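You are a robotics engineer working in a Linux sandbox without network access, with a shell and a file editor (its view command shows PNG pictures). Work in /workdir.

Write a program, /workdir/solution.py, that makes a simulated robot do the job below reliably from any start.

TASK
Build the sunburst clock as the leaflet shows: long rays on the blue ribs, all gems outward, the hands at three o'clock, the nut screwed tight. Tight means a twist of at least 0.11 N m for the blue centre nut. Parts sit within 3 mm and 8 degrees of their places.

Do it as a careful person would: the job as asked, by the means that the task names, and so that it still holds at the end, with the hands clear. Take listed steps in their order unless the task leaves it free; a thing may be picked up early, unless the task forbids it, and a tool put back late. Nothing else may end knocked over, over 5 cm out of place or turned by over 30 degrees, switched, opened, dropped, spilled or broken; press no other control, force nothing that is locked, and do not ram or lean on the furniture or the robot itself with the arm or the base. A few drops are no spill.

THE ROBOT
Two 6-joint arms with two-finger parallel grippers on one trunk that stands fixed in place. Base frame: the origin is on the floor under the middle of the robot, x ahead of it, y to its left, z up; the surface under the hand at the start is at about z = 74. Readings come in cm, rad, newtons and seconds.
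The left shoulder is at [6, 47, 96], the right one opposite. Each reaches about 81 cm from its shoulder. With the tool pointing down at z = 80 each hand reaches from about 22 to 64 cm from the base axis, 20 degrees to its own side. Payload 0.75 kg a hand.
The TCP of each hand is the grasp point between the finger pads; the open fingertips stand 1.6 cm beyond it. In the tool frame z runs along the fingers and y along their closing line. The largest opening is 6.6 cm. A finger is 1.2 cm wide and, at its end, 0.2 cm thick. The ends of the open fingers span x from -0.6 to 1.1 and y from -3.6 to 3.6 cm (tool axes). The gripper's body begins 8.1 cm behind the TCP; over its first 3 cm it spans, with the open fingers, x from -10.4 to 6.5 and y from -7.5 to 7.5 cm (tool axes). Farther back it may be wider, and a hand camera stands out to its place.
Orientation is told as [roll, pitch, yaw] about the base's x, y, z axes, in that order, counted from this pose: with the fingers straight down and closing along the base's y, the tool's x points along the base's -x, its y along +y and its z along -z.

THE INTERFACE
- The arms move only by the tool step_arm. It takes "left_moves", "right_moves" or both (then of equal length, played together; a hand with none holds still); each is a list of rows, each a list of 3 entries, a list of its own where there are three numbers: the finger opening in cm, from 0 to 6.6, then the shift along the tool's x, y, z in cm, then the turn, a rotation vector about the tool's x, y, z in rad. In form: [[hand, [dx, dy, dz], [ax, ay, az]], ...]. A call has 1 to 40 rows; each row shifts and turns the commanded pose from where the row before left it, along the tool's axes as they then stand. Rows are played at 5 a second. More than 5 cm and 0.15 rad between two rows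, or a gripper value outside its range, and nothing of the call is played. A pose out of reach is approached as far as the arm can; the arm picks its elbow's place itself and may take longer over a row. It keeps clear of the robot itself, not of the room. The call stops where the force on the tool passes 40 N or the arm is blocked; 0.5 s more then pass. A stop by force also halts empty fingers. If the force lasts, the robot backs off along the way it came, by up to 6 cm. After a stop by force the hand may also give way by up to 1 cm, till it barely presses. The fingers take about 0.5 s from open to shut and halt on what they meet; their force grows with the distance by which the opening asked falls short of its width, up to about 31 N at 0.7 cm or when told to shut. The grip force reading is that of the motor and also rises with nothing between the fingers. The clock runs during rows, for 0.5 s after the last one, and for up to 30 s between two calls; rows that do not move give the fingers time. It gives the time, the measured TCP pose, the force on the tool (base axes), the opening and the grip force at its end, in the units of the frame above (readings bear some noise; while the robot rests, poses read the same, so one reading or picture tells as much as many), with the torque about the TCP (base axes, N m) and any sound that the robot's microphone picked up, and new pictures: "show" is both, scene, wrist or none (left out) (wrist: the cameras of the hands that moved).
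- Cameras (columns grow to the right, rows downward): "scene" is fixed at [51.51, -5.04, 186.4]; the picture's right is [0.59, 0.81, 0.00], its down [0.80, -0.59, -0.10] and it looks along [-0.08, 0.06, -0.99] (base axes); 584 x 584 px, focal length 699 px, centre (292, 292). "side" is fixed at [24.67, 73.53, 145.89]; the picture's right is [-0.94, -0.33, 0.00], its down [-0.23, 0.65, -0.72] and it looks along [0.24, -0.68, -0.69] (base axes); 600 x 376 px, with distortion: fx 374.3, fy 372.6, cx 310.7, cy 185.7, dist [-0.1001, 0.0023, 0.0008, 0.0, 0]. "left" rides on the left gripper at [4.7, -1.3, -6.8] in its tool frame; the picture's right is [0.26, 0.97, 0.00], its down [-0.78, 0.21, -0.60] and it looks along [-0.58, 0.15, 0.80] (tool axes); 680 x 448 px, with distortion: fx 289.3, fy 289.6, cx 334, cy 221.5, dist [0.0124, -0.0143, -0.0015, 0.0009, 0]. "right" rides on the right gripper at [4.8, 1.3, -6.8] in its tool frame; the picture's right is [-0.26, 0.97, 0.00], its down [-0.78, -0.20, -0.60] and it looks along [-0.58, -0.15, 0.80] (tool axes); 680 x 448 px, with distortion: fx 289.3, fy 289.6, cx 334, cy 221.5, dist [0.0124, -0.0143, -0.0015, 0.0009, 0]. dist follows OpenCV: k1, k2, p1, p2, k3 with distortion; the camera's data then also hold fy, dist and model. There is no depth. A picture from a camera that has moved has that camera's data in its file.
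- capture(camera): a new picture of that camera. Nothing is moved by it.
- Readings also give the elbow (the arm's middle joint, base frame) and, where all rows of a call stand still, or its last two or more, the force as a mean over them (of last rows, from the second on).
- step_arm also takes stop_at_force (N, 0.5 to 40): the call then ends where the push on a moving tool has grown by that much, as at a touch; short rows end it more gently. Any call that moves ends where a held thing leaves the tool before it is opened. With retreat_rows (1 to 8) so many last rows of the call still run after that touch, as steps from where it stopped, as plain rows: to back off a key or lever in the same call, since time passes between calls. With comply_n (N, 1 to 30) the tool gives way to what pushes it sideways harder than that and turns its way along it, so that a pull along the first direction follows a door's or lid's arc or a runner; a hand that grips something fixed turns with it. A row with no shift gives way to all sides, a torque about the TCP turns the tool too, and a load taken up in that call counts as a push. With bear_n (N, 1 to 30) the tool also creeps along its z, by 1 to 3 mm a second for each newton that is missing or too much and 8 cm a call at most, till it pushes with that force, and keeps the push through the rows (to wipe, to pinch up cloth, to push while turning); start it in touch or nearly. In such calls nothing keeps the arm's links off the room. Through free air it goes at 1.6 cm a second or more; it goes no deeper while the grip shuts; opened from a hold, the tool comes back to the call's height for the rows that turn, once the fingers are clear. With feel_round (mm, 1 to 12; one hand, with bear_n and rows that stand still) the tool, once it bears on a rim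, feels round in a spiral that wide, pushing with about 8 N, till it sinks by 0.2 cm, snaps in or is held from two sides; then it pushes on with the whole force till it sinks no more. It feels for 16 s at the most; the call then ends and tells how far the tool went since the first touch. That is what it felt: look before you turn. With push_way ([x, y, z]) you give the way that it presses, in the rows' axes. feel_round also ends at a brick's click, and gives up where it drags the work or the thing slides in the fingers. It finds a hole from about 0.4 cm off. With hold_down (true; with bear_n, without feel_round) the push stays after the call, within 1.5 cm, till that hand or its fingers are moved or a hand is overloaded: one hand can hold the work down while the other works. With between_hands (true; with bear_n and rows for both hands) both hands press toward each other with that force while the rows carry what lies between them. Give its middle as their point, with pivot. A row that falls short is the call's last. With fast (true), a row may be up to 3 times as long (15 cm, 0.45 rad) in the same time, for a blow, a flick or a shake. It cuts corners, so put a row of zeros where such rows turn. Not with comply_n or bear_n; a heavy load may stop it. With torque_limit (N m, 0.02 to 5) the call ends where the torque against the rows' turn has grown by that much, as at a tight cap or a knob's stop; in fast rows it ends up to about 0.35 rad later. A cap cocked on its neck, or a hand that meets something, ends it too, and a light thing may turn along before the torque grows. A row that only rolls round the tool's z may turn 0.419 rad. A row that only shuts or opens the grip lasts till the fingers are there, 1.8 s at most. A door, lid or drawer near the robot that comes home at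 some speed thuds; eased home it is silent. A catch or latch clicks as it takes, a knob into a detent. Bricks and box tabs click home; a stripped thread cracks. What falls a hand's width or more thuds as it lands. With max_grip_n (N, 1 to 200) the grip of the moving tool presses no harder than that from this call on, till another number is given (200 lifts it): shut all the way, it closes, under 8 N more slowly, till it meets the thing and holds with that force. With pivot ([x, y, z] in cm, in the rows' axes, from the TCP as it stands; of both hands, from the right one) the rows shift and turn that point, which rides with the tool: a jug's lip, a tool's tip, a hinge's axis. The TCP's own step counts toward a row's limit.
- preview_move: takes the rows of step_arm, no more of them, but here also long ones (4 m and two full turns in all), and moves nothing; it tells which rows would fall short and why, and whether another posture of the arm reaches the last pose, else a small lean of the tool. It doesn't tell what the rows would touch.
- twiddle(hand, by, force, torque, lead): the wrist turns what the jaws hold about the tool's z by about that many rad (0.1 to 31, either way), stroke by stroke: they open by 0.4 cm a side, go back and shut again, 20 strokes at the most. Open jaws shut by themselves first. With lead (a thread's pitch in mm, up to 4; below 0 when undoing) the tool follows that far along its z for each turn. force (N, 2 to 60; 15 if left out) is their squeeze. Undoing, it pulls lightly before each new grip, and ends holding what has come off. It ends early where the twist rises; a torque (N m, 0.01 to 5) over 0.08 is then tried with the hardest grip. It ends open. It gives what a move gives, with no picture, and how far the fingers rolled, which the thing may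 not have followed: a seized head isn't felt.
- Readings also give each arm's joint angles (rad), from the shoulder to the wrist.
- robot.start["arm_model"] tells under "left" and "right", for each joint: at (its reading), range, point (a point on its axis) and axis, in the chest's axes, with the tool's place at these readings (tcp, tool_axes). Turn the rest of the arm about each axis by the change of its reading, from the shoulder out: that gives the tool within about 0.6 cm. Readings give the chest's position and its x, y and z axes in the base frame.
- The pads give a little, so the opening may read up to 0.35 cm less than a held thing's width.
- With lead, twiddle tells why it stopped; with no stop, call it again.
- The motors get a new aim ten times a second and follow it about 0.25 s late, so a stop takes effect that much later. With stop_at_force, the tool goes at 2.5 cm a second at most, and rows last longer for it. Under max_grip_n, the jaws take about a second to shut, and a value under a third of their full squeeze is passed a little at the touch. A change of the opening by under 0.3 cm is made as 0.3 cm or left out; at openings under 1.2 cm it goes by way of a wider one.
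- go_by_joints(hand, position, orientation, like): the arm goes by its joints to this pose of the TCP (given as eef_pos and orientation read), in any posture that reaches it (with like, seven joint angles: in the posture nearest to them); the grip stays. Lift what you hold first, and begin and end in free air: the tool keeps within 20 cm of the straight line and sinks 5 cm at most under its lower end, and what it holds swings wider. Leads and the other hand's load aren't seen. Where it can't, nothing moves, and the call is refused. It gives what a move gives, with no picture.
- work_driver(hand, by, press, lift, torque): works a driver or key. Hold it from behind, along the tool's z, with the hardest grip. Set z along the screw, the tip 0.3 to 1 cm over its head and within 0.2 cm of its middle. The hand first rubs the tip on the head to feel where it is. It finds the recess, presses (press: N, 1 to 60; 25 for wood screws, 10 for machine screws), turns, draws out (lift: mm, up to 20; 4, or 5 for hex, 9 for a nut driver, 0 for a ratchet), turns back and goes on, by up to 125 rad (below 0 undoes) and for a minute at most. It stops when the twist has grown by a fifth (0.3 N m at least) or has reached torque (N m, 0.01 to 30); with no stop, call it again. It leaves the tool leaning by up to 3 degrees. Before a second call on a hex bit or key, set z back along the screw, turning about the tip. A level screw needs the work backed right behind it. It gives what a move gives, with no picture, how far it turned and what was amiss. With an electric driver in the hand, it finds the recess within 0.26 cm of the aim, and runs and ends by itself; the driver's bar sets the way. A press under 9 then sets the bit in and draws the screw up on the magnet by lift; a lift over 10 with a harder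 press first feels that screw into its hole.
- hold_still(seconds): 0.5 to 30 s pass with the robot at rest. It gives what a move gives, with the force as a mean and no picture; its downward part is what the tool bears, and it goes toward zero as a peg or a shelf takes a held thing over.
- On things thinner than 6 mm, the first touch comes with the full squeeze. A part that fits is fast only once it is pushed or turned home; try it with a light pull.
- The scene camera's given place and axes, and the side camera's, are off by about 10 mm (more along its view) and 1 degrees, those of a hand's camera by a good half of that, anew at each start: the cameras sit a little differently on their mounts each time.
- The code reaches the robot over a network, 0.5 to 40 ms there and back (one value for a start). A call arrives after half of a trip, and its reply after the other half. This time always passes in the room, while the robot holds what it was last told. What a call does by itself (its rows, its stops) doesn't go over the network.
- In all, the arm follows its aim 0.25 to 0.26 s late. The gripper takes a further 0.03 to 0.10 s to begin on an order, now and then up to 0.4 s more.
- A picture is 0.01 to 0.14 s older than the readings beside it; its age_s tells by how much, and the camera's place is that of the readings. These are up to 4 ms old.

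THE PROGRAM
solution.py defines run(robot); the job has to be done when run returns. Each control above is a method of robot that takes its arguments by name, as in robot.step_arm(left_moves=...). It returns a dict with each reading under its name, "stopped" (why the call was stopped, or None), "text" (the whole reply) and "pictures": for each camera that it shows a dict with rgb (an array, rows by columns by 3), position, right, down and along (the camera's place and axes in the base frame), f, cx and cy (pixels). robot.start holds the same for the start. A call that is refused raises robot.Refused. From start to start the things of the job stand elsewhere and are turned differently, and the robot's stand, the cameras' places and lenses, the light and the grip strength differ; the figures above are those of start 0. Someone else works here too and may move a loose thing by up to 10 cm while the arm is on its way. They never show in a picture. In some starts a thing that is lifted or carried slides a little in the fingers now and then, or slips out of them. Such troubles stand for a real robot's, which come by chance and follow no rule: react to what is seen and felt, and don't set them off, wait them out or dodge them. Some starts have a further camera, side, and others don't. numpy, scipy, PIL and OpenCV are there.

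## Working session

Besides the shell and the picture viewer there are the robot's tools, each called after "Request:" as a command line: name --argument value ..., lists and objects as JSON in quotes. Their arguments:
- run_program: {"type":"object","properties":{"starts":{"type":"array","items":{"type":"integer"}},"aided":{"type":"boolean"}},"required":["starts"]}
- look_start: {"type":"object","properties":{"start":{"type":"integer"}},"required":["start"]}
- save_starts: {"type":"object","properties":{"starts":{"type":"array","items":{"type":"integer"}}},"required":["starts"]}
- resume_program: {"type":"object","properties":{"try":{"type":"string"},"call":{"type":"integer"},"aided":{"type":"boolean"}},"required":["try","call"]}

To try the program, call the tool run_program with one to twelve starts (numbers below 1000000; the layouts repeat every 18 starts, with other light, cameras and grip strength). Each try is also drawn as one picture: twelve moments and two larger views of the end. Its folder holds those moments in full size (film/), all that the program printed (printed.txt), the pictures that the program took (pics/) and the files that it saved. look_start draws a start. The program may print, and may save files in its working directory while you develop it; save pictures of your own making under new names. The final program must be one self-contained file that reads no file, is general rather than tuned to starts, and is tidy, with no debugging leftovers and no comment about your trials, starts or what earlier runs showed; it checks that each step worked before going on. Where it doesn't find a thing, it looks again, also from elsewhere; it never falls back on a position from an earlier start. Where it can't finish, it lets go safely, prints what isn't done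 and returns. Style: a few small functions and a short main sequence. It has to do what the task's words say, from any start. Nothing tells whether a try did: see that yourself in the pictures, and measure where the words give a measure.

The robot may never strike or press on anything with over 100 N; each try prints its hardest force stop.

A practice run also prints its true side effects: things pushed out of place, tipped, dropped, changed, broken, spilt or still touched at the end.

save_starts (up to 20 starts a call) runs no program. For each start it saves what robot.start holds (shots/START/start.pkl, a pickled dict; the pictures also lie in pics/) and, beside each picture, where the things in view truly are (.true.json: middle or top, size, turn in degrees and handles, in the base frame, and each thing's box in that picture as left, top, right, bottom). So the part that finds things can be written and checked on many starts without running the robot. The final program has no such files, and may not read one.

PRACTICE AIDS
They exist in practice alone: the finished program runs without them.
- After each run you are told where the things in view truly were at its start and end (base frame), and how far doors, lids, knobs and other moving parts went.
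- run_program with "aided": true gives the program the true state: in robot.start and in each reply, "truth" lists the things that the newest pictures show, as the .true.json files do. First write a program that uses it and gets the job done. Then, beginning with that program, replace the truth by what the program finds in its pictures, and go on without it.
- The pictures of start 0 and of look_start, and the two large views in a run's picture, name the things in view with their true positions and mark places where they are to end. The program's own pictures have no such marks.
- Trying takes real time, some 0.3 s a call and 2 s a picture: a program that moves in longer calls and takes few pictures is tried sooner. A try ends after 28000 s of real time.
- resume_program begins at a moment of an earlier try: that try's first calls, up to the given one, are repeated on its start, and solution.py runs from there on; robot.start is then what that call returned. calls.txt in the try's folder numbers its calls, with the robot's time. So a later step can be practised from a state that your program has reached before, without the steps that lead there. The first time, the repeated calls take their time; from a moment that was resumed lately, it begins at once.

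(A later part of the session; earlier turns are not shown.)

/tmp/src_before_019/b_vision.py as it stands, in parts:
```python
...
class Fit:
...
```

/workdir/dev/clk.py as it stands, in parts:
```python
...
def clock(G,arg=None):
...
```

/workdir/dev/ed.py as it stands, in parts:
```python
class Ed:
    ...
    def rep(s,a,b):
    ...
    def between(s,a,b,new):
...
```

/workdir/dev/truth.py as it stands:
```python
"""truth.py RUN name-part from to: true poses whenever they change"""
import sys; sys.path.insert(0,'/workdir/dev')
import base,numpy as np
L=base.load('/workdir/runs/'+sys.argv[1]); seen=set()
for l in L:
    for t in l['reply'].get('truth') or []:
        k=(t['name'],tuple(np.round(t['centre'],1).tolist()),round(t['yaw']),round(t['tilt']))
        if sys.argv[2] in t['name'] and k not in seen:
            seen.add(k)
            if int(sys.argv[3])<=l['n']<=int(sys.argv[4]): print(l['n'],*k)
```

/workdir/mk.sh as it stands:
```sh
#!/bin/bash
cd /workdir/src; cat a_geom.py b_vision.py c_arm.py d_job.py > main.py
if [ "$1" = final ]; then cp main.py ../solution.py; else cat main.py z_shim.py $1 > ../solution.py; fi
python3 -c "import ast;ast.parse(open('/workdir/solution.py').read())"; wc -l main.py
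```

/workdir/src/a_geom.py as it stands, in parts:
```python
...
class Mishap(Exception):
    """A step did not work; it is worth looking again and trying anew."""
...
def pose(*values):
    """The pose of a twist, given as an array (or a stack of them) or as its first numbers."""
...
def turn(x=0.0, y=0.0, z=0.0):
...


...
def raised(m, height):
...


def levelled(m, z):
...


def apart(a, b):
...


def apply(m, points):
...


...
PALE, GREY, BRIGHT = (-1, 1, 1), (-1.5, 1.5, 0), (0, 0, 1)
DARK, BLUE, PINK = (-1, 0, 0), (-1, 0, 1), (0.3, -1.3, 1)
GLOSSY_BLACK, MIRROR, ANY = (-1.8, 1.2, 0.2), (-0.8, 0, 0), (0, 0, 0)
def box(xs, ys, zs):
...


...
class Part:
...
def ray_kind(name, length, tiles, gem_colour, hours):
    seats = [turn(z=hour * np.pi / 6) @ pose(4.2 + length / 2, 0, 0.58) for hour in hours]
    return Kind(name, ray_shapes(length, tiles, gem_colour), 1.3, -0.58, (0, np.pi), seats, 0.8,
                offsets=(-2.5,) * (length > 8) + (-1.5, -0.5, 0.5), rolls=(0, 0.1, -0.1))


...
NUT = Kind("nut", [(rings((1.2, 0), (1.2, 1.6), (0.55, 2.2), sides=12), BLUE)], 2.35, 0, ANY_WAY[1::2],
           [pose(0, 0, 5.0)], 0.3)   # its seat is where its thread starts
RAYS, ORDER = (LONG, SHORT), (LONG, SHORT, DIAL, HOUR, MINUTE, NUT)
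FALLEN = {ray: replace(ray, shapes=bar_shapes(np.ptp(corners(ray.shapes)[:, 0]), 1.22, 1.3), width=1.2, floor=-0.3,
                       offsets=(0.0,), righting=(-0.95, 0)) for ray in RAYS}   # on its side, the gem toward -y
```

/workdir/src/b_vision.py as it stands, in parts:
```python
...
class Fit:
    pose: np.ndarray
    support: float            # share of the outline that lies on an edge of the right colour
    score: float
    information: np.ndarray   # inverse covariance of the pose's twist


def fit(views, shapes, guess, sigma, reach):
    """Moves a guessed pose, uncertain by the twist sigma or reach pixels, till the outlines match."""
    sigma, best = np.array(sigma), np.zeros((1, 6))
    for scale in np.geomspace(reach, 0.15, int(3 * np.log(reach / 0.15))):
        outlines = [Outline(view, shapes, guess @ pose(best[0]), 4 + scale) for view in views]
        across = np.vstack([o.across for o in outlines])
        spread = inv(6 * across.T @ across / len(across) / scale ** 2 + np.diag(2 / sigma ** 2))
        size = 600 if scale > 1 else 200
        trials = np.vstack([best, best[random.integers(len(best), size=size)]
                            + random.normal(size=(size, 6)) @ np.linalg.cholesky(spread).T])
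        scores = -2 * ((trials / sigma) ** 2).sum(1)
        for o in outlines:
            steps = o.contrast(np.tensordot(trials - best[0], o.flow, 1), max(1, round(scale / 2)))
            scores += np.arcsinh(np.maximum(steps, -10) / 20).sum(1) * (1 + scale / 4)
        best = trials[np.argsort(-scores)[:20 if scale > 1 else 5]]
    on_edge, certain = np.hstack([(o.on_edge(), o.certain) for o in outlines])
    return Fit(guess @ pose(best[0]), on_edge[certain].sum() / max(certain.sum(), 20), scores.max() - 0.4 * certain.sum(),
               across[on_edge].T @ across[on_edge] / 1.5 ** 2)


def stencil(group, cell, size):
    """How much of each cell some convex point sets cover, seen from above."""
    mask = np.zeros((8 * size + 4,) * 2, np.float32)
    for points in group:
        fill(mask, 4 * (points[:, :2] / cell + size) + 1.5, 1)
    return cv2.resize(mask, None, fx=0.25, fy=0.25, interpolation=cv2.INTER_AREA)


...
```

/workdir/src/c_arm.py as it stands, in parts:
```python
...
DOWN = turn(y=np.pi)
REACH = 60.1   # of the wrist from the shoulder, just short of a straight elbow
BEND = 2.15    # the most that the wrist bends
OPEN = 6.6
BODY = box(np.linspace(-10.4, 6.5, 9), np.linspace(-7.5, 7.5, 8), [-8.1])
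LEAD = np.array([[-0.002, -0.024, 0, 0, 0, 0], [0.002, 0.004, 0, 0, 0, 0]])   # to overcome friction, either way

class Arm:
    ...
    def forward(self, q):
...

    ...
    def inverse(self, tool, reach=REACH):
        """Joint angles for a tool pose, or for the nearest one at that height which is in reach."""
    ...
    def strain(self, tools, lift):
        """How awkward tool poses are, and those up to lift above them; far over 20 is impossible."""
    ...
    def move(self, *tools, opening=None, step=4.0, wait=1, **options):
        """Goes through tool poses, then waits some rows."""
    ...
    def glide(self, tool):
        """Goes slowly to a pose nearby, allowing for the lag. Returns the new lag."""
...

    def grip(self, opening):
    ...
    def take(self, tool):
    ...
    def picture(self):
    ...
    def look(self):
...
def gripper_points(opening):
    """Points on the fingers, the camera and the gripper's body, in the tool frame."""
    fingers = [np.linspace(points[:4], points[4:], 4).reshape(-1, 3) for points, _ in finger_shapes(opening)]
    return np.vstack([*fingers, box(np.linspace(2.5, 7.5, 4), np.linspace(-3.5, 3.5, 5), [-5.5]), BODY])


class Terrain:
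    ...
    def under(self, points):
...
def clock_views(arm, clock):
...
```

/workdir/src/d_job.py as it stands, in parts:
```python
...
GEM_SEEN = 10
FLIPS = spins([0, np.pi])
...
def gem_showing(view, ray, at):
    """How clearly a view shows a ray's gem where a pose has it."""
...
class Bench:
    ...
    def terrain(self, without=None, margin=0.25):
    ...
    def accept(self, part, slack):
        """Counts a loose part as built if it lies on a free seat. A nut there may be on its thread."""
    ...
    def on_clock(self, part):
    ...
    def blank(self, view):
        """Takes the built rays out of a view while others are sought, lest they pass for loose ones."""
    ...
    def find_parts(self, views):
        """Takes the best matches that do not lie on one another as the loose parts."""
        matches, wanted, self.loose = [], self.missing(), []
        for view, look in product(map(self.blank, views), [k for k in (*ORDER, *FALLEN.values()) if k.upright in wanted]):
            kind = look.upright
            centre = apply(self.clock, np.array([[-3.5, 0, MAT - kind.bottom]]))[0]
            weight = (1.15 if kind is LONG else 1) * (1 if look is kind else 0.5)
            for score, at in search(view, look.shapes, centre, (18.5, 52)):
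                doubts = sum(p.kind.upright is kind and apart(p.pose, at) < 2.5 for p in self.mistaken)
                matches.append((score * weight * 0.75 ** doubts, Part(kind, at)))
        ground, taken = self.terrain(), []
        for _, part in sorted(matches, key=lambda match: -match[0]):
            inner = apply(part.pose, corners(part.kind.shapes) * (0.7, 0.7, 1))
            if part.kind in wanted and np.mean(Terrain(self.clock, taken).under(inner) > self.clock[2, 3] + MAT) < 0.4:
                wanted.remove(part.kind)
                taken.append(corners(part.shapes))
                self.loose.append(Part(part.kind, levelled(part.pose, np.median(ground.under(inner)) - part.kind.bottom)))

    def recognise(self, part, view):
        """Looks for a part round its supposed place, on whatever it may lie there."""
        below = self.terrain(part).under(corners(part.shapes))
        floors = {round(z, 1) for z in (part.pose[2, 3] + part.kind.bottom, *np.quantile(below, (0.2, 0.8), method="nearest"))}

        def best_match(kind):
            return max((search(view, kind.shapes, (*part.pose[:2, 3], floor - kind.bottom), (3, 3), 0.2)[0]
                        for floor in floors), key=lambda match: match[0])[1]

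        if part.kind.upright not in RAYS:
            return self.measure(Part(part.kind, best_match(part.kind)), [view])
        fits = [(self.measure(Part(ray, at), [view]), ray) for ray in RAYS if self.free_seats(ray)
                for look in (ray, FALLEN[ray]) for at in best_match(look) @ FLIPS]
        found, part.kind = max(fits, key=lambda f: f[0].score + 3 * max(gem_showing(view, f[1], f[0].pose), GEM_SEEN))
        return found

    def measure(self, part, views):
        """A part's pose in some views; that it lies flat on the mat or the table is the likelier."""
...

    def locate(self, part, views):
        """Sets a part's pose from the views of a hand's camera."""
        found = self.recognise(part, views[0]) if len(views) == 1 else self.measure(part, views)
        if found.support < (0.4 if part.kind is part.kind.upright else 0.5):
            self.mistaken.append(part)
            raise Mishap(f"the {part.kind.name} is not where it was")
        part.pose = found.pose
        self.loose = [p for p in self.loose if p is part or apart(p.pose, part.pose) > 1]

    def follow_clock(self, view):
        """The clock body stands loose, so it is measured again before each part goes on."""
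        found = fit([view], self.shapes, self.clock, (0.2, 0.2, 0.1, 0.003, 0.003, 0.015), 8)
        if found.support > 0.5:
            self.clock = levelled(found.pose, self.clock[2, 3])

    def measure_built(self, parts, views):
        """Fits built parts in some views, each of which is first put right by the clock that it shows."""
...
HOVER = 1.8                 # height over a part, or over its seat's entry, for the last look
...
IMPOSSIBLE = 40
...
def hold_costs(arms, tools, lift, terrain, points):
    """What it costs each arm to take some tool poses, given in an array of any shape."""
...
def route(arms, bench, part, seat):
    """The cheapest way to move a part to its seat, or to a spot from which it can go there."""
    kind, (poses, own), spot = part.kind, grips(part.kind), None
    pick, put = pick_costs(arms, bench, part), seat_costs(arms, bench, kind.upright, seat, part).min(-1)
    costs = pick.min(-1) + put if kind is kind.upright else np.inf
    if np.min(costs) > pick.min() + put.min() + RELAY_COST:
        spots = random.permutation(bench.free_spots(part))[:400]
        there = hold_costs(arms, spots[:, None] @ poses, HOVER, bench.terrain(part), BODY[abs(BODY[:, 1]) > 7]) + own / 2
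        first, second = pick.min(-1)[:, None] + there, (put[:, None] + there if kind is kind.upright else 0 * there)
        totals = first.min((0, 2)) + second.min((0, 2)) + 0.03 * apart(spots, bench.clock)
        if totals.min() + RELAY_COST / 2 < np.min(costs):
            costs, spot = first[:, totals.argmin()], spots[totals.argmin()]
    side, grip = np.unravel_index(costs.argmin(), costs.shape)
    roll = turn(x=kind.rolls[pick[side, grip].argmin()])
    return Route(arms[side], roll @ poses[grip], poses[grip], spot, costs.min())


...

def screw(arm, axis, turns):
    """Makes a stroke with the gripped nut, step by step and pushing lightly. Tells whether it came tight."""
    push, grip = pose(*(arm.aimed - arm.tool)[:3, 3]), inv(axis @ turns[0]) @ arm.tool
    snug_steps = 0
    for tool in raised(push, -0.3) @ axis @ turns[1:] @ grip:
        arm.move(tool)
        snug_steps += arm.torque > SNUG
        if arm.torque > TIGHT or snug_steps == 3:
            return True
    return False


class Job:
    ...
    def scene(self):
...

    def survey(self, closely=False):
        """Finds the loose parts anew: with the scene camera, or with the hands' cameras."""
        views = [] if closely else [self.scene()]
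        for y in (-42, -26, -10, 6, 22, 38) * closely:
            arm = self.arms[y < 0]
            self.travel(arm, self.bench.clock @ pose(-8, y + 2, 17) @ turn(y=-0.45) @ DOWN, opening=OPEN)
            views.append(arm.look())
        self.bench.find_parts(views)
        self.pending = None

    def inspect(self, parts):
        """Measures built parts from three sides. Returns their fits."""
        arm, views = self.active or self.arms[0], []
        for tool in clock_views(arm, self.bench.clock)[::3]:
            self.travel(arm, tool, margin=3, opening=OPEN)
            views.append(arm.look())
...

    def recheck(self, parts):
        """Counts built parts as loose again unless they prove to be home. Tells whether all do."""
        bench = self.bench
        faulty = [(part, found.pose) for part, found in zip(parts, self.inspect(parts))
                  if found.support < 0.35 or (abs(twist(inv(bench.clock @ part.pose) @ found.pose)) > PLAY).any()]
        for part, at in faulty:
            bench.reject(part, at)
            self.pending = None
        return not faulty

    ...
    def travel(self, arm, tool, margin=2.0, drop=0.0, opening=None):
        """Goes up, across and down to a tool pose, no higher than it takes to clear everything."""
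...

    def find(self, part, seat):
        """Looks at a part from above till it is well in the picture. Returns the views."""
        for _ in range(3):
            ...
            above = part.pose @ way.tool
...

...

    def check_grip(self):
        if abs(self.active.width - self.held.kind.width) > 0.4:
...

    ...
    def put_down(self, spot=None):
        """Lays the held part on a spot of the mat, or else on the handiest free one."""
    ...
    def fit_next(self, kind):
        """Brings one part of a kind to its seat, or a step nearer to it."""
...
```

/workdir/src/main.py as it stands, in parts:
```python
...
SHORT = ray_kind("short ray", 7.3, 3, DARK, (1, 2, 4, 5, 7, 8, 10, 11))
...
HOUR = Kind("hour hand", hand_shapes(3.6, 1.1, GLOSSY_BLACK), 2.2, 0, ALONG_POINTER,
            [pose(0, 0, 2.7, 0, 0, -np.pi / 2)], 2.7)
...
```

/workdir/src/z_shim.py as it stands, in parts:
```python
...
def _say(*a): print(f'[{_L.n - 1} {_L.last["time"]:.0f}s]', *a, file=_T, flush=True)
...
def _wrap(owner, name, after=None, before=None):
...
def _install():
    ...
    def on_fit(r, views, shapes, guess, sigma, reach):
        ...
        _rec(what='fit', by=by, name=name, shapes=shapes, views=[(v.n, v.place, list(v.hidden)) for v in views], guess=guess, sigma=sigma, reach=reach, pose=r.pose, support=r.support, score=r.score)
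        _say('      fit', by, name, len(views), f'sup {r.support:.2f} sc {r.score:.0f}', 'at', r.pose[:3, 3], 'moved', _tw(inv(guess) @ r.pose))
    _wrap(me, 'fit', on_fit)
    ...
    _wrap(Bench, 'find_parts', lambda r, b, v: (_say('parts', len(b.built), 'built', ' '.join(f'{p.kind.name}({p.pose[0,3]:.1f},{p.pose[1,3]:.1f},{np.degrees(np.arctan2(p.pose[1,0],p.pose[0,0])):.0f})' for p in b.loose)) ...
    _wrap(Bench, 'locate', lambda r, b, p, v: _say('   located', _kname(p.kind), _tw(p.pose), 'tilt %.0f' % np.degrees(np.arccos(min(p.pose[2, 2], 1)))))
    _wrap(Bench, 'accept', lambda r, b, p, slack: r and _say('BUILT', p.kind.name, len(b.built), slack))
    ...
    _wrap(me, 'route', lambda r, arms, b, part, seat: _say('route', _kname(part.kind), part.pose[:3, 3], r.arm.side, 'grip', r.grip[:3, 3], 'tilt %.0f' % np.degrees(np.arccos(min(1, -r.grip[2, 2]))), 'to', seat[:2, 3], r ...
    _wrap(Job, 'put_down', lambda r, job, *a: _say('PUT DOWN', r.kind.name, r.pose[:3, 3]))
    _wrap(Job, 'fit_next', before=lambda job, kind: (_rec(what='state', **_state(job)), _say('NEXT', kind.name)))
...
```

```bash
cd /workdir; cat /tmp/hh1.py; grep -n "hour hand\|MISHAP\|STUCK" runs/023_start51/trace.txt | grep -v "parts\|route" | cut -c1-150 | tail -50
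```

```text
import sys,glob,os; sys.path.insert(0,'/workdir/dev')
import t1; from t1 import *
src=''.join(open(f'/workdir/src/{f}.py').read() for f in ('a_geom','b_vision'))
src=src.replace('np.split(np.vstack(found), [3, 5, 8], axis=1)','np.split(np.vstack(found), [3, 5, 9], axis=1)').replace('np.tile([*colour, layer]','np.tile([*(*colour, 0)[:4], layer]')
src=src.replace('change = (inner - outer)[..., :3]','change = shades(inner) - shades(outer)').replace('norm(change[:, self.unsigned], axis=-1)','norm(change[:, self.unsigned, :3], axis=-1)').replace('plan[..., :3] @ np.float32(colour)','shades(plan) @ np.float32((*colour, 0)[:4])')
exec(src)
C=30
def shades(p): return np.concatenate([p[...,:3],600*p[...,:1]/(p[...,:1]+p[...,1:2]+p[...,2:3]+C)],-1)
D=pickle.load(open('/tmp/hh.pkl','rb'))
def ev(name,col,c):
    global C; C=c
    sh=hand_shapes(3.6,1.1,col) if name=='hour hand' else hand_shapes(5.4,.8,col); out={}
    for d in D:
        if d[1]!=name: continue
        v=View(pic(d[4]),d[5])
        for h in d[6]: v.hide(*h)
        g=fit([v],sh,d[7],(.3,.3,.1,.01,.01,.1),6); e=twist(inv(d[7])@g.pose); m=1
        if d[2]!='hover':
            P=search(v,sh,d[7][:3,3],(3,3),.2); ok=[s for s,a in P if norm((a-d[7])[:2,3])<.5 and abs(twist(inv(a)@d[7])[5])<.3]; bad=[s for s,a in P if s not in ok]
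            m=(max(ok) if ok else 0)/max(bad)
        out.setdefault(d[2],[]).append((g.support,m,norm(e[:2]),abs(np.degrees(e[5]))))
    print(name[:4],col,c,' | '.join(f'{k} sup {np.min(np.array(v)[:,0]):.2f} {np.median(np.array(v)[:,0]):.2f} margin {np.sort(np.array(v)[:,1])[:3].round(2)} err {np.max(np.array(v)[:,2]):.2f} {np.max(np.array(v)[:,3]):.0f}' for k,v in out.items()),flush=True)
for a in sys.argv[2:]: ev(sys.argv[1]+' hand',*eval(a))
444:[153 376s] MISHAP the long ray has slid too far in the hand
880:[368 810s] NEXT hour hand
882:[370 817s]       fit measure hour hand 1 sup 0.26 sc 49 at [ 53.3  -60.49  74.06] moved [ 0.3  -0.05  0.01  0.13  0.    0.2 ]
883:[370 817s]       fit measure hour hand 1 sup 0.25 sc 53 at [ 53.15 -60.42  73.58] moved [ 0.15  0.01 -0.42 -1.14  3.19  1.62]
884:[370 817s] MISHAP the hour hand is not where it was
887:[374 827s] NEXT hour hand
889:[376 835s]       fit measure hour hand 1 sup 0.26 sc 46 at [ 53.46 -60.53  74.04] moved [-0.16  0.05 -0.01  0.08  0.07  0.72]
890:[376 835s]       fit measure hour hand 1 sup 0.24 sc 48 at [ 53.76 -60.72  74.79] moved [ 0.14 -0.15 -0.21  1.51 -1.23  1.88]
891:[376 835s] MISHAP the hour hand is not where it was
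894:[380 846s] NEXT hour hand
896:[382 853s]       fit measure hour hand 1 sup 0.08 sc -5 at [ 32.09 -16.59  75.07] moved [ 0.45 -0.06  0.02  0.06  0.07  0.77]
897:[382 853s]       fit measure hour hand 1 sup 0.20 sc 24 at [ 32.52 -16.64  78.61] moved [ 0.01 -0.09  0.01 -0.64  0.    0.32]
898:[382 853s] MISHAP the hour hand is not where it was
901:[397 881s] NEXT hour hand
903:[400 895s]       fit measure hour hand 1 sup 0.19 sc 2 at [ 49.96 -14.32  75.06] moved [ 0.25  0.47  0.02 -0.08  0.03  4.84]
904:[400 895s]       fit measure hour hand 1 sup 0.26 sc 20 at [ 49.91 -14.85  78.34] moved [ -0.17   0.13  -0.06   1.27 -12.65  -1.42]
905:[400 895s] MISHAP the hour hand is not where it was
908:[404 903s] NEXT hour hand
910:[406 911s]       fit measure hour hand 1 sup 0.07 sc -4 at [ 32.08 -16.58  75.05] moved [ 0.46 -0.07  0.    0.06  0.11  1.01]
911:[406 911s]       fit measure hour hand 1 sup 0.27 sc 25 at [ 32.54 -16.66  78.63] moved [-0.01 -0.06  0.03 -0.78  0.42 -0.55]
912:[406 911s] MISHAP the hour hand is not where it was
915:[410 921s] NEXT hour hand
917:[412 929s]       fit measure hour hand 1 sup 0.05 sc -4 at [ 32.17 -16.71  75.06] moved [ 0.35  0.04  0.02 -0.05  0.07  1.17]
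918:[412 929s]       fit measure hour hand 1 sup 0.22 sc 24 at [ 32.55 -16.67  78.62] moved [-0.02 -0.06  0.02 -1.14  3.05  0.05]
919:[412 929s] MISHAP the hour hand is not where it was
922:[416 939s] NEXT hour hand
924:[418 947s]       fit measure hour hand 1 sup 0.17 sc -3 at [ 32.78 -17.17  75.01] moved [-0.34  0.39 -0.03 -0.1   0.    7.26]
925:[418 947s]       fit measure hour hand 1 sup 0.28 sc 23 at [ 32.53 -16.69  78.7 ] moved [-0.01 -0.03  0.1  -0.72 -0.21 -0.1 ]
926:[418 947s] MISHAP the hour hand is not where it was
929:[433 975s] NEXT hour hand
931:[436 988s]       fit measure hour hand 1 sup 0.14 sc 4 at [ 50.02 -14.28  75.06] moved [ 0.32  0.45  0.02  0.1  -0.03  5.03]
932:[436 988s]       fit measure hour hand 1 sup 0.26 sc 21 at [ 49.94 -14.85  78.33] moved [ -0.14   0.11  -0.07   1.33 -16.86  -2.16]
933:[436 988s] MISHAP the hour hand is not where it was
936:[440 997s] NEXT hour hand
938:[442 1005s]       fit measure hour hand 1 sup 0.05 sc -4 at [ 32.27 -17.01  75.06] moved [ 0.19  0.32  0.01  0.01 -0.09 -0.94]
939:[442 1005s]       fit measure hour hand 1 sup 0.33 sc 26 at [ 32.54 -16.7   78.66] moved [-0.02 -0.03  0.06 -0.52  1.52 -0.91]
940:[442 1005s] MISHAP the hour hand is not where it was
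943:[446 1015s] NEXT hour hand
945:[448 1023s]       fit measure hour hand 1 sup 0.05 sc -4 at [ 32.15 -16.7   75.06] moved [ 0.36  0.04  0.01 -0.07 -0.01  2.33]
946:[448 1023s]       fit measure hour hand 1 sup 0.33 sc 26 at [ 32.52 -16.71  78.7 ] moved [ 0.   -0.01  0.1  -0.03  2.36 -0.96]
947:[448 1023s] MISHAP the hour hand is not where it was
950:[452 1033s] NEXT hour hand
952:[454 1041s]       fit measure hour hand 1 sup 0.07 sc -4 at [ 32.4  -17.01  75.04] moved [ 0.07  0.31 -0.01 -0.17  0.12 -1.2 ]
953:[454 1041s]       fit measure hour hand 1 sup 0.30 sc 25 at [ 32.52 -16.67  78.7 ] moved [ 0.01 -0.06  0.1  -1.7   1.23 -0.11]
954:[454 1041s] MISHAP the hour hand is not where it was
955:[454 1041s] STUCK a step fails again and again
```

```bash
cd /workdir/dev; python3 fv.py 2 2 400 300 023_start51 370 376; python3 truth.py 023_start51 hour 0 500; grep "parts" ../runs/023_start51/trace.txt | tail -12 | cut -c1-200; time python3 /tmp/hh1.py hour "((-1.8,1.2,0.2),30)" "((-0.6,0.4,0,-0.8),30)" "((-0.9,0.6,0,-0.6),30)"
```

```text
0 hour hand (53.7, -60.1, 75.4) -123 0
[32 66s] parts 0 built nut(41.3,19.1,15) dial(50.6,-37.2,-100) minute hand(41.3,-53.4,0) hour hand(51.8,-59.7,-30) long ray(51.3,26.8,-90) long ray(44.6,2.1,65) short ray(26.3,-42.4,-115) short ray(32
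[160 389s] parts 3 built nut(41.3,19.1,15) dial(50.5,-37.1,-100) minute hand(41.3,-53.6,0) hour hand(51.8,-59.6,-30) long ray(32.3,-40.1,-120) short ray(26.3,-42.4,-115) short ray(32.8,26.4,-150) shor
[374 827s] parts 13 built nut(41.3,19.2,15) minute hand(41.3,-53.6,0) hour hand(51.8,-59.6,-30)
[380 846s] parts 13 built nut(41.3,19.2,15) minute hand(41.3,-53.6,0) hour hand(30.3,-16.3,-20)
[397 881s] parts 13 built nut(41.6,19.2,25) minute hand(41.6,-53.6,0) hour hand(52.3,-11.8,-135)
[404 903s] parts 13 built nut(41.3,19.2,15) minute hand(41.3,-53.6,0) hour hand(30.3,-16.3,-20)
[410 921s] parts 13 built nut(41.3,19.2,15) minute hand(41.3,-53.6,0) hour hand(30.3,-16.3,-20)
[416 939s] parts 13 built nut(41.3,19.2,15) minute hand(41.3,-53.6,0) hour hand(30.3,-16.3,-20)
[433 975s] parts 13 built nut(41.6,19.2,15) minute hand(41.6,-53.6,0) hour hand(52.3,-11.8,-135)
[440 997s] parts 13 built nut(41.3,19.2,15) minute hand(41.3,-53.6,0) hour hand(30.3,-16.3,-20)
[446 1015s] parts 13 built nut(41.3,19.2,15) minute hand(41.3,-53.6,0) hour hand(30.3,-16.3,-20)
[452 1033s] parts 13 built nut(41.3,19.2,15) minute hand(41.3,-53.6,0) hour hand(30.3,-16.3,-20)
hour (-1.8, 1.2, 0.2) 30 find sup 0.34 0.67 margin [0.   0.   1.29] err 0.27 2 | hover sup 0.44 0.63 margin [1. 1. 1.] err 0.05 1 | seat sup 0.51 0.73 margin [1.02 1.17 1.2 ] err 0.03 0
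hour (-0.6, 0.4, 0, -0.8) 30 find sup 0.42 0.69 margin [1.08 1.12 1.26] err 0.33 3 | hover sup 0.40 0.71 margin [1. 1. 1.] err 0.12 2 | seat sup 0.36 0.67 margin [0.96 1.14 1.14] err 0.09 1
hour (-0.9, 0.6, 0, -0.6) 30 find sup 0.42 0.79 margin [0.   0.97 1.23] err 0.34 3 | hover sup 0.45 0.74 margin [1. 1. 1.] err 0.11 1 | seat sup 0.49 0.74 margin [1.01 1.15 1.18] err 0.06 0
real	0m19.441s
user	0m19.635s
sys	0m0.702s
```

View /workdir/pics/m.png

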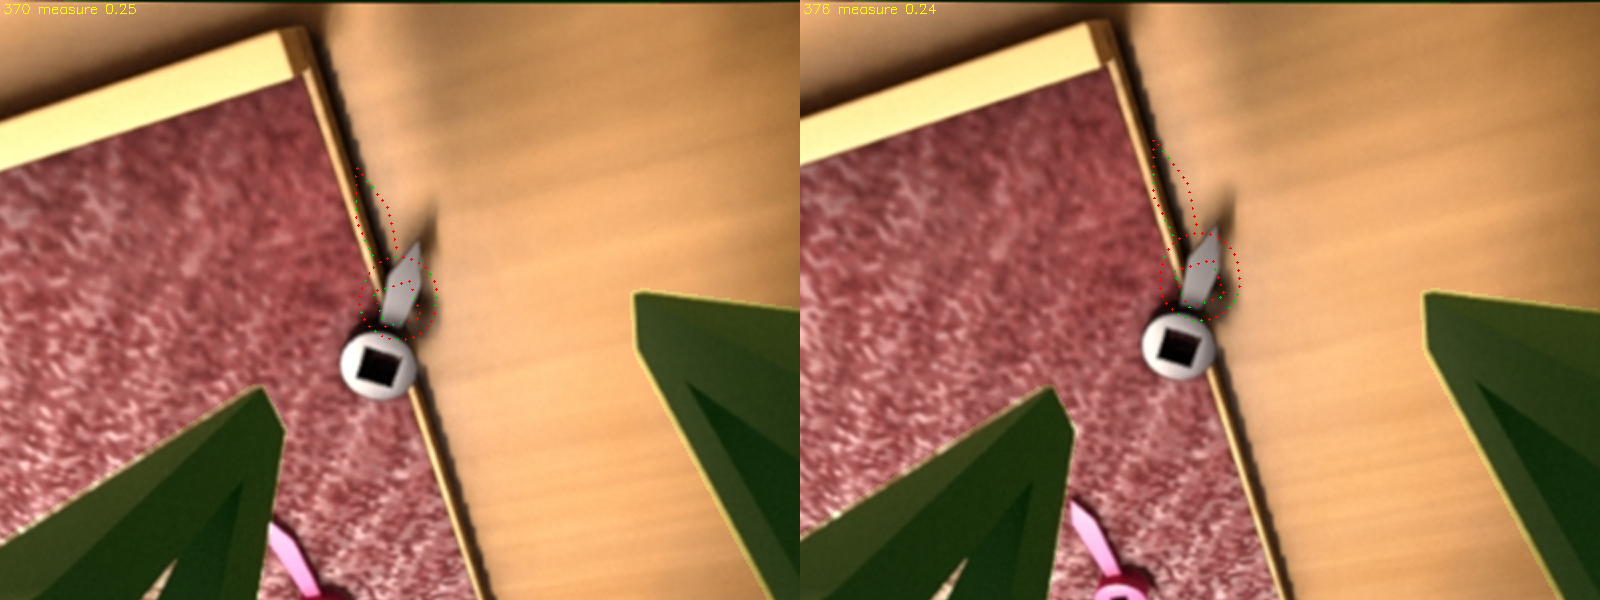

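```bash
cd /workdir/dev; cp -r ../src ../src_023; cat > /tmp/e1.py <<'EOF'
import sys; sys.path.insert(0,'/workdir/dev')
from ed import Ed
with Ed('a_geom.py') as e:
    e.rep("(0.3, -1.3, 1)","(0.5, -1.3, 1.1)")
    e.rep("offsets=(-2.5,) * (length > 8) + (-1.5, -0.5, 0.5), rolls","offsets=tuple(np.arange(0.5, 2 - length / 2, -1)), rolls")
with Ed('b_vision.py') as e:
    e.rep("""    score: float
""","""    last_support: float       # the same in the last view alone
    score: float
""")
    e.between("    on_edge, certain = np.hstack(","\n\ndef stencil","""    marks = [np.array([o.on_edge(), o.certain]) for o in outlines]
    on_edge, certain = np.hstack(marks)
    supports = [m.all(0).sum() / max(m[1].sum(), 20) for m in (np.hstack(marks), marks[-1])]
    return Fit(guess @ pose(best[0]), *supports, scores.max() - 0.4 * certain.sum(),
               across[on_edge].T @ across[on_edge] / 1.5 ** 2)
""")
with Ed('c_arm.py') as e:
    e.rep("""BEND = 2.15 ""","""STEADY = 58.5  # the same where the arm has to stand quite still
BEND = 2.15 """)
    e.rep("""LEAD = np""","""CAMERA = box(np.linspace(2.5, 7.5, 4), np.linspace(-3.5, 3.5, 5), [-5.5])
LEAD = np""")
    e.rep("box(np.linspace(2.5, 7.5, 4), np.linspace(-3.5, 3.5, 5), [-5.5]), BODY])","CAMERA, BODY])")
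with Ed('d_job.py') as e:
    e.rep("doubts = sum(p.kind.upright is kind and apart(p.pose, at) < 2.5 for p in self.mistaken)","doubts = sum(p.kind is kind and norm((p.pose - at)[:2, 3]) < 2.5 for p in self.mistaken)")
    e.rep('''"""Looks for a part round its supposed place, on whatever it may lie there."""''','''"""Looks for a part round its supposed place, on whatever it may lie there. Returns a fit and a kind."""''')
    e.rep("return self.measure(Part(part.kind, best_match(part.kind)), [view])","return self.measure(Part(part.kind, best_match(part.kind)), [view]), part.kind")
    e.rep("""        found, part.kind = max(fits, key=lambda f: f[0].score + 3 * max(gem_showing(view, f[1], f[0].pose), GEM_SEEN))
        return found
""","""        return max(fits, key=lambda f: f[0].score + 3 * max(gem_showing(view, f[1], f[0].pose), GEM_SEEN))
""")
    e.between("    def locate(self","    def follow_clock",'''    def locate(self, part, *views):
        """Sets a part's pose from the views of a hand's camera. Tells whether they show it."""
        found, kind = (self.measure(part, views), part.kind) if views[1:] else self.recognise(part, *views)
        if found.support < (0.4 if kind is kind.upright else 0.5) or found.last_support < 0.3:
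            return False
        part.kind, part.pose = kind, found.pose
        self.loose = [p for p in self.loose if p is part or apart(p.pose, part.pose) > 1]
        return True

    def doubt(self, part):
        """Notes that a part is not what or where it seemed to be. Returns the mishap."""
        self.mistaken.append(Part(part.kind.upright, part.pose))
        return Mishap(f"the {part.kind.name} cannot be taken from where it seemed to be")

    def way_out(self, part):
        """Where a ray has room for a finger on one side only, that side as a sign along its y; else 0."""
        sides = apply(part.pose, box([0], (-1.5, 1.5), [0.2]))
        right, left = (self.terrain(part).under(sides) > sides[:, 2]).tolist()
        return right - left if part.kind.upright in RAYS and not self.on_clock(part) else 0

''')
    e.rep("""        there = hold_costs(arms, spots[:, None] @ poses, HOVER, bench.terrain(part), BODY[abs(BODY[:, 1]) > 7]) + own / 2
""","""        bulk = np.vstack([CAMERA, BODY[abs(BODY[:, 1]) > 7]])
        there = hold_costs(arms, spots[:, None] @ poses, HOVER, bench.terrain(part), bulk) + own / 2
""")
    e.between("    def survey(self","    def recheck",'''    def survey(self, closely=False):
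        """Finds the loose parts anew with the scene camera, and if asked with the hands' cameras too."""
        views = [self.scene()]
        for y in (-42, -26, -10, 6, 22, 38) * closely:
            views.append(self.look_from(self.arms[y < 0], self.bench.clock @ pose(-8, y + 2, 17) @ turn(y=-0.45) @ DOWN))
        self.bench.find_parts(views)
        self.pending = None

    def inspect(self, parts):
        """Measures built parts from three sides. Returns their fits."""
        arm = self.active or self.arms[0]
        views = [self.look_from(arm, tool) for tool in clock_views(arm, self.bench.clock)[::3]]
        return list(self.bench.measure_built(parts, views))

''')
    e.between("    def find(self","    def check_grip",'''    def look_from(self, arm, tool):
        """The view from a tool pose, or from the nearest one at which the arm stands steady."""
        self.travel(arm, arm.forward(arm.inverse(tool, STEADY)), margin=2.5, opening=OPEN)
        return arm.look()

    def look_aslant(self, part):
        """The view of a part from the handier of its two sides, and the number of that side."""
        tools = levelled(part.pose, part.pose[2, 3]) @ FLIPS @ turn(z=np.pi / 2) @ turn(y=-0.25) @ DOWN @ pose(4.5, 0, -14)
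        costs = np.array([arm.strain(tools, 0) for arm in self.arms])
        i, side = np.unravel_index(costs.argmin(), costs.shape)
        return self.look_from(self.arms[i], tools[side]), side

    def find(self, part, seat):
        """Looks at a part from above, or else from the side, till it is well in the picture. Returns that view."""
        bench = self.bench
        for _ in range(3):
            way, supposed = route(self.arms, bench, part, seat), replace(part)
            above = part.pose @ way.tool
            above[:3, 3] = part.pose[:3, 3] - above[:3, :3] @ (-2.3, -3 * np.sign(way.arm.mount[1, 3]), 9.5)
            view = bench.blank(self.look_from(way.arm, above))
            if not bench.locate(part, view):
                view = bench.blank(self.look_aslant(part)[0])
                if not bench.locate(part, view):
                    raise bench.doubt(part)
            if part.kind is not supposed.kind.upright:
                bench.doubt(supposed)
            elif apart(part.pose, supposed.pose) < 1.8:
                break
        if part.kind in RAYS and gem_showing(view, part.kind, part.pose) < GEM_SEEN:
            self.find_top(part, view)
        return view

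    def find_top(self, part, first_view):
        """Looks at a fallen ray from one side to learn which way its top faces: a gem shows at one end only."""
        ray, part.kind = part.kind, FALLEN[part.kind]
        view, side = self.look_aslant(part)
        if not self.bench.locate(part, first_view, view):
            raise self.bench.doubt(part)
        plain, gem = sorted(gem_showing(view, ray, at) for at in part.pose @ FLIPS[side] @ turn(x=np.pi / 2) @ FLIPS)
        part.pose = part.pose @ FLIPS[side if gem - plain / 2 > GEM_SEEN else 1 - side]

    def pick(self, part, seat):
        """Looks at a part twice and grips it. Returns its route, or None if it is not to be carried now."""
        bench, wanted = self.bench, part.kind.upright
        view = self.find(part, seat)
        if part.kind.upright is not wanted or (
                bench.accept(part, slack=2.5) and (part.kind is NUT or self.recheck([part]))):
            return None
        way = route(self.arms, bench, part, seat)
        if way.cost > IMPOSSIBLE:
            raise bench.doubt(part)
        arm = way.arm
        self.travel(arm, raised(part.pose @ way.tool, HOVER), drop=2.5, opening=part.kind.width + 1.4)
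        if not bench.locate(part, view, arm.look()):
            raise bench.doubt(part)
        if side := bench.way_out(part):
            slide(arm, part, way.grip, 1.3 * side)
            self.pending = part, seat
            return None
        arm.take(part.pose @ way.tool)
        bench.loose.remove(part)
        self.held = Part(part.kind, inv(way.grip))
        self.held.pose[[0, 2], 3] = (inv(arm.tool) @ part.pose)[[0, 2], 3]
        self.check_grip()
        return way

''')
    e.rep('''def screw(arm, axis, turns):''','''def slide(arm, ray, grip, distance):
    """Presses on a ray's top with the shut fingers and slides it sideways."""
    touch = raised(ray.pose @ grip, -ray.kind.bottom - ray.kind.floor - 0.2)
    arm.grip(0)
    for height in (0.5, -0.2):
        arm.glide(raised(touch, height))
    shift = pose(*distance * ray.pose[:2, 1])
    arm.move(shift @ arm.aimed, step=0.3)
    arm.move(raised(arm.aimed, 4), step=2.5)
    ray.pose = shift @ ray.pose


def screw(arm, axis, turns):''')
with Ed('z_shim.py') as e:
    e.rep("lambda r, b, p, v: _say('   located', _kname","lambda r, b, p, *v: _say('   located' if r else '   NOT LOCATED', _kname")
    e.rep("f'sup {r.support:.2f} sc","f'sup {r.support:.2f}/{r.last_support:.2f} sc")
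    e.rep("    _wrap(Job, 'put_down'","    _wrap(me, 'slide', lambda r, arm, ray, grip, d: _say('SLID', d))\n    _wrap(Job, 'put_down'")
EOF
python3 /tmp/e1.py; cd ..; ./mk.sh; grep "parts\|MISHAP" runs/023_start49/trace.txt | cut -c1-420 | tail -4; python3 dev/truth.py 023_start49 short 0 0; python3 dev/truth.py 023_start39 "" 0 0
```

```text
1185 main.py
[452 1035s] parts 11 built nut(41.8,20.4,15) dial(50.6,-29.8,-170) minute hand(41.8,-43.3,0) hour hand(47.3,-48.8,30) short ray(26.6,-40.3,-90)
[458 1049s] MISHAP stopped in row 2 (right hand): the force on the tool passed its limit at 46 N (the readings are from after the stop); the commanded pose is now the measured one
[462 1057s] parts 11 built nut(41.8,20.4,15) dial(50.6,-29.8,-170) minute hand(41.8,-43.3,0) hour hand(47.3,-48.8,30) short ray(26.6,-40.3,-90)
[468 1075s] MISHAP stopped in row 2 (right hand): the force on the tool passed its limit at 54 N (the readings are from after the stop); the commanded pose is now the measured one
0 short ray (26.8, -40.4, 74.8) 180 0
0 short ray (34.7, -35.6, 75.8) 123 0
0 short ray (28.4, -28.8, 75.8) -177 0
0 short ray (34.6, -26.5, 75.8) -92 0
0 short ray (33.9, 31.4, 75.8) -25 0
0 short ray (34.5, 23.5, 75.8) -91 0
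0 short ray (34.5, 18.5, 75.8) -92 0
0 short ray (40.1, 8.9, 75.8) -28 0
0 long ray (54.9, 43.2, 75.5) 134 12
0 short ray (34.9, -36.1, 75.8) -102 0
0 short ray (34.0, -31.0, 75.8) -98 0
0 long ray (58.7, 32.8, 75.8) 102 0
0 short ray (34.3, -24.3, 75.8) 20 0
0 short ray (43.4, -21.0, 75.8) -155 0
0 long ray (58.8, 23.5, 75.8) -90 0
0 short ray (42.2, 36.0, 75.8) 32 0
0 short ray (36.0, 27.5, 75.8) -95 0
0 long ray (60.0, 17.2, 75.8) -125 0
0 short ray (47.6, 21.9, 75.8) 85 0
0 short ray (32.1, 16.1, 75.7) -41 20
0 clock dial (53.9, -20.5, 75.7) 1 0
0 hour hand (61.2, -36.3, 75.4) 168 0
0 minute hand (49.2, -38.5, 75.4) -90 0
0 blue centre nut (49.0, 30.5, 76.1) 67 0
```

```bash
cd /workdir; cat > /tmp/x1.py <<'EOF'
def _build(job):
    b=job.bench
    _say('WAYS',[(p.kind.name,p.pose[:2,3],b.way_out(p)) for p in b.loose if b.way_out(p)])
    if b.clock[1,3]>-12:
        p=min((p for p in b.loose if p.kind is SHORT),key=lambda p:norm(p.pose[:2,3]-(26.7,-40.3)))
        job.pending=p,SHORT.seats[4]
        for _ in range(3):
            if job.pending: job.fit_next(SHORT)
    else:
        p=[p for p in b.loose if p.kind is HOUR][0]
        way=job.pick(p,HOUR.seats[0]); job.put_down()
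    job.active.look()
Job.build=_build
EOF
./mk.sh /tmp/x1.py
```

```text
1185 main.py
```

Request:
run_program --starts '[49,51]' --aided true

```text
start 49: the program ran to its end; ended at 157 s after 64 calls; force stops 0; side effects: none; picture: runs/024_start49/film.png
truly, at the start (base frame, cm): long ray middle [55.8, 35.1, 75.8], turned -51.0 degrees; short ray middle [26.8, -40.4, 74.8], turned 180.0 degrees; short ray middle [34.7, -35.6, 75.8], turned 123.0 degrees; long ray middle [53.8, 23.5, 75.8], turned -91.0 degrees; short ray middle [28.4, -28.8, 75.8], turned -177.0 degrees; short ray middle [34.6, -26.5, 75.8], turned -92.0 degrees; long ray middle [53.8, 18.5, 75.8], turned -90.0 degrees; short ray middle [33.9, 31.4, 75.8], turned -25.0 degrees; short ray middle [34.5, 23.5, 75.8], turned -91.0 degrees; long ray middle [57.9, 10.4, 75.8], turned 13.0 degrees; short ray middle [34.5, 18.5, 75.8], turned -92.0 degrees; short ray middle [40.1, 8.9, 75.8], turned -28.0 degrees; clock dial middle [50.7, -29.7, 75.7], turned 104.0 degrees; hour hand middle [48.6, -48.3, 75.4], turned -61.0 degrees; minute hand middle [44.2, -43.5, 75.4], turned -90.0 degrees; blue centre nut middle [42.4, 20.8, 76.1], turned 44.0 degrees
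truly, at the end (base frame, cm): long ray middle [55.8, 35.1, 75.8], turned -51.0 degrees; short ray middle [26.8, -40.4, 74.8], turned 180.0 degrees; short ray middle [34.7, -35.6, 75.8], turned 123.0 degrees; long ray middle [53.8, 23.5, 75.8], turned -91.0 degrees; short ray middle [28.4, -28.8, 75.8], turned -177.0 degrees; short ray middle [34.6, -26.5, 75.8], turned -92.0 degrees; long ray middle [53.8, 18.5, 75.8], turned -90.0 degrees; short ray middle [33.9, 31.4, 75.8], turned -25.0 degrees; short ray middle [34.5, 23.5, 75.8], turned -91.0 degrees; long ray middle [57.9, 10.4, 75.8], turned 13.0 degrees; short ray middle [34.5, 18.5, 75.8], turned -92.0 degrees; short ray middle [40.1, 8.9, 75.8], turned -28.0 degrees; clock dial middle [50.7, -29.7, 75.7], turned 104.0 degrees; hour hand middle [48.6, -48.3, 75.4], turned -61.0 degrees; minute hand middle [44.2, -43.5, 75.4], turned -90.0 degrees; blue centre nut middle [42.4, 20.8, 76.1], turned 44.0 degrees
cpu 19 sim 156.6 calls 65

start 51: the program ran to its end; ended at 107 s after 48 calls; force stops 0; side effects: none; picture: runs/024_start51/film.png
truly, at the start (base frame, cm): long ray middle [50.9, 26.8, 75.8], turned -177.0 degrees; short ray middle [29.4, -53.3, 75.8], turned 68.0 degrees; short ray middle [37.4, -46.9, 75.8], turned 7.0 degrees; long ray middle [56.3, 17.2, 75.8], turned 157.0 degrees; short ray middle [27.0, -42.7, 75.6], turned 154.0 degrees; short ray middle [38.1, -32.7, 75.8], turned -106.0 degrees; long ray middle [53.8, 8.5, 75.8], turned -90.0 degrees; short ray middle [32.6, 26.0, 75.8], turned 119.0 degrees; short ray middle [30.0, 13.9, 75.8], turned 51.0 degrees; long ray middle [44.5, 2.1, 75.8], turned -25.0 degrees; short ray middle [34.5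, 8.5, 75.8], turned -92.0 degrees; short ray middle [37.4, 0.2, 75.8], turned 127.0 degrees; clock dial middle [50.9, -36.9, 75.7], turned 173.0 degrees; hour hand middle [53.7, -60.1, 75.4], turned -123.0 degrees; minute hand middle [44.2, -53.5, 75.4], turned -90.0 degrees; blue centre nut middle [41.3, 19.1, 76.1], turned 25.0 degrees
truly, at the end (base frame, cm): long ray middle [50.9, 26.8, 75.8], turned -177.0 degrees; short ray middle [29.4, -53.3, 75.8], turned 68.0 degrees; short ray middle [37.4, -46.9, 75.8], turned 7.0 degrees; long ray middle [56.3, 17.2, 75.8], turned 157.0 degrees; short ray middle [27.0, -42.7, 75.6], turned 154.0 degrees; short ray middle [38.1, -32.7, 75.8], turned -106.0 degrees; long ray middle [53.8, 8.5, 75.8], turned -90.0 degrees; short ray middle [32.6, 26.0, 75.8], turned 119.0 degrees; short ray middle [30.0, 13.9, 75.8], turned 51.0 degrees; long ray middle [44.5, 2.1, 75.8], turned -25.0 degrees; short ray middle [34.5, 8.5, 75.8], turned -92.0 degrees; short ray middle [37.4, 0.2, 75.8], turned 127.0 degrees; clock dial middle [50.9, -36.9, 75.7], turned 173.0 degrees; hour hand middle [49.3, -56.1, 75.4], turned 121.0 degrees; minute hand middle [44.2, -53.5, 75.4], turned -90.0 degrees; blue centre nut middle [41.3, 19.1, 76.1], turned 25.0 degrees
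cpu 10 sim 106.7 calls 49
```

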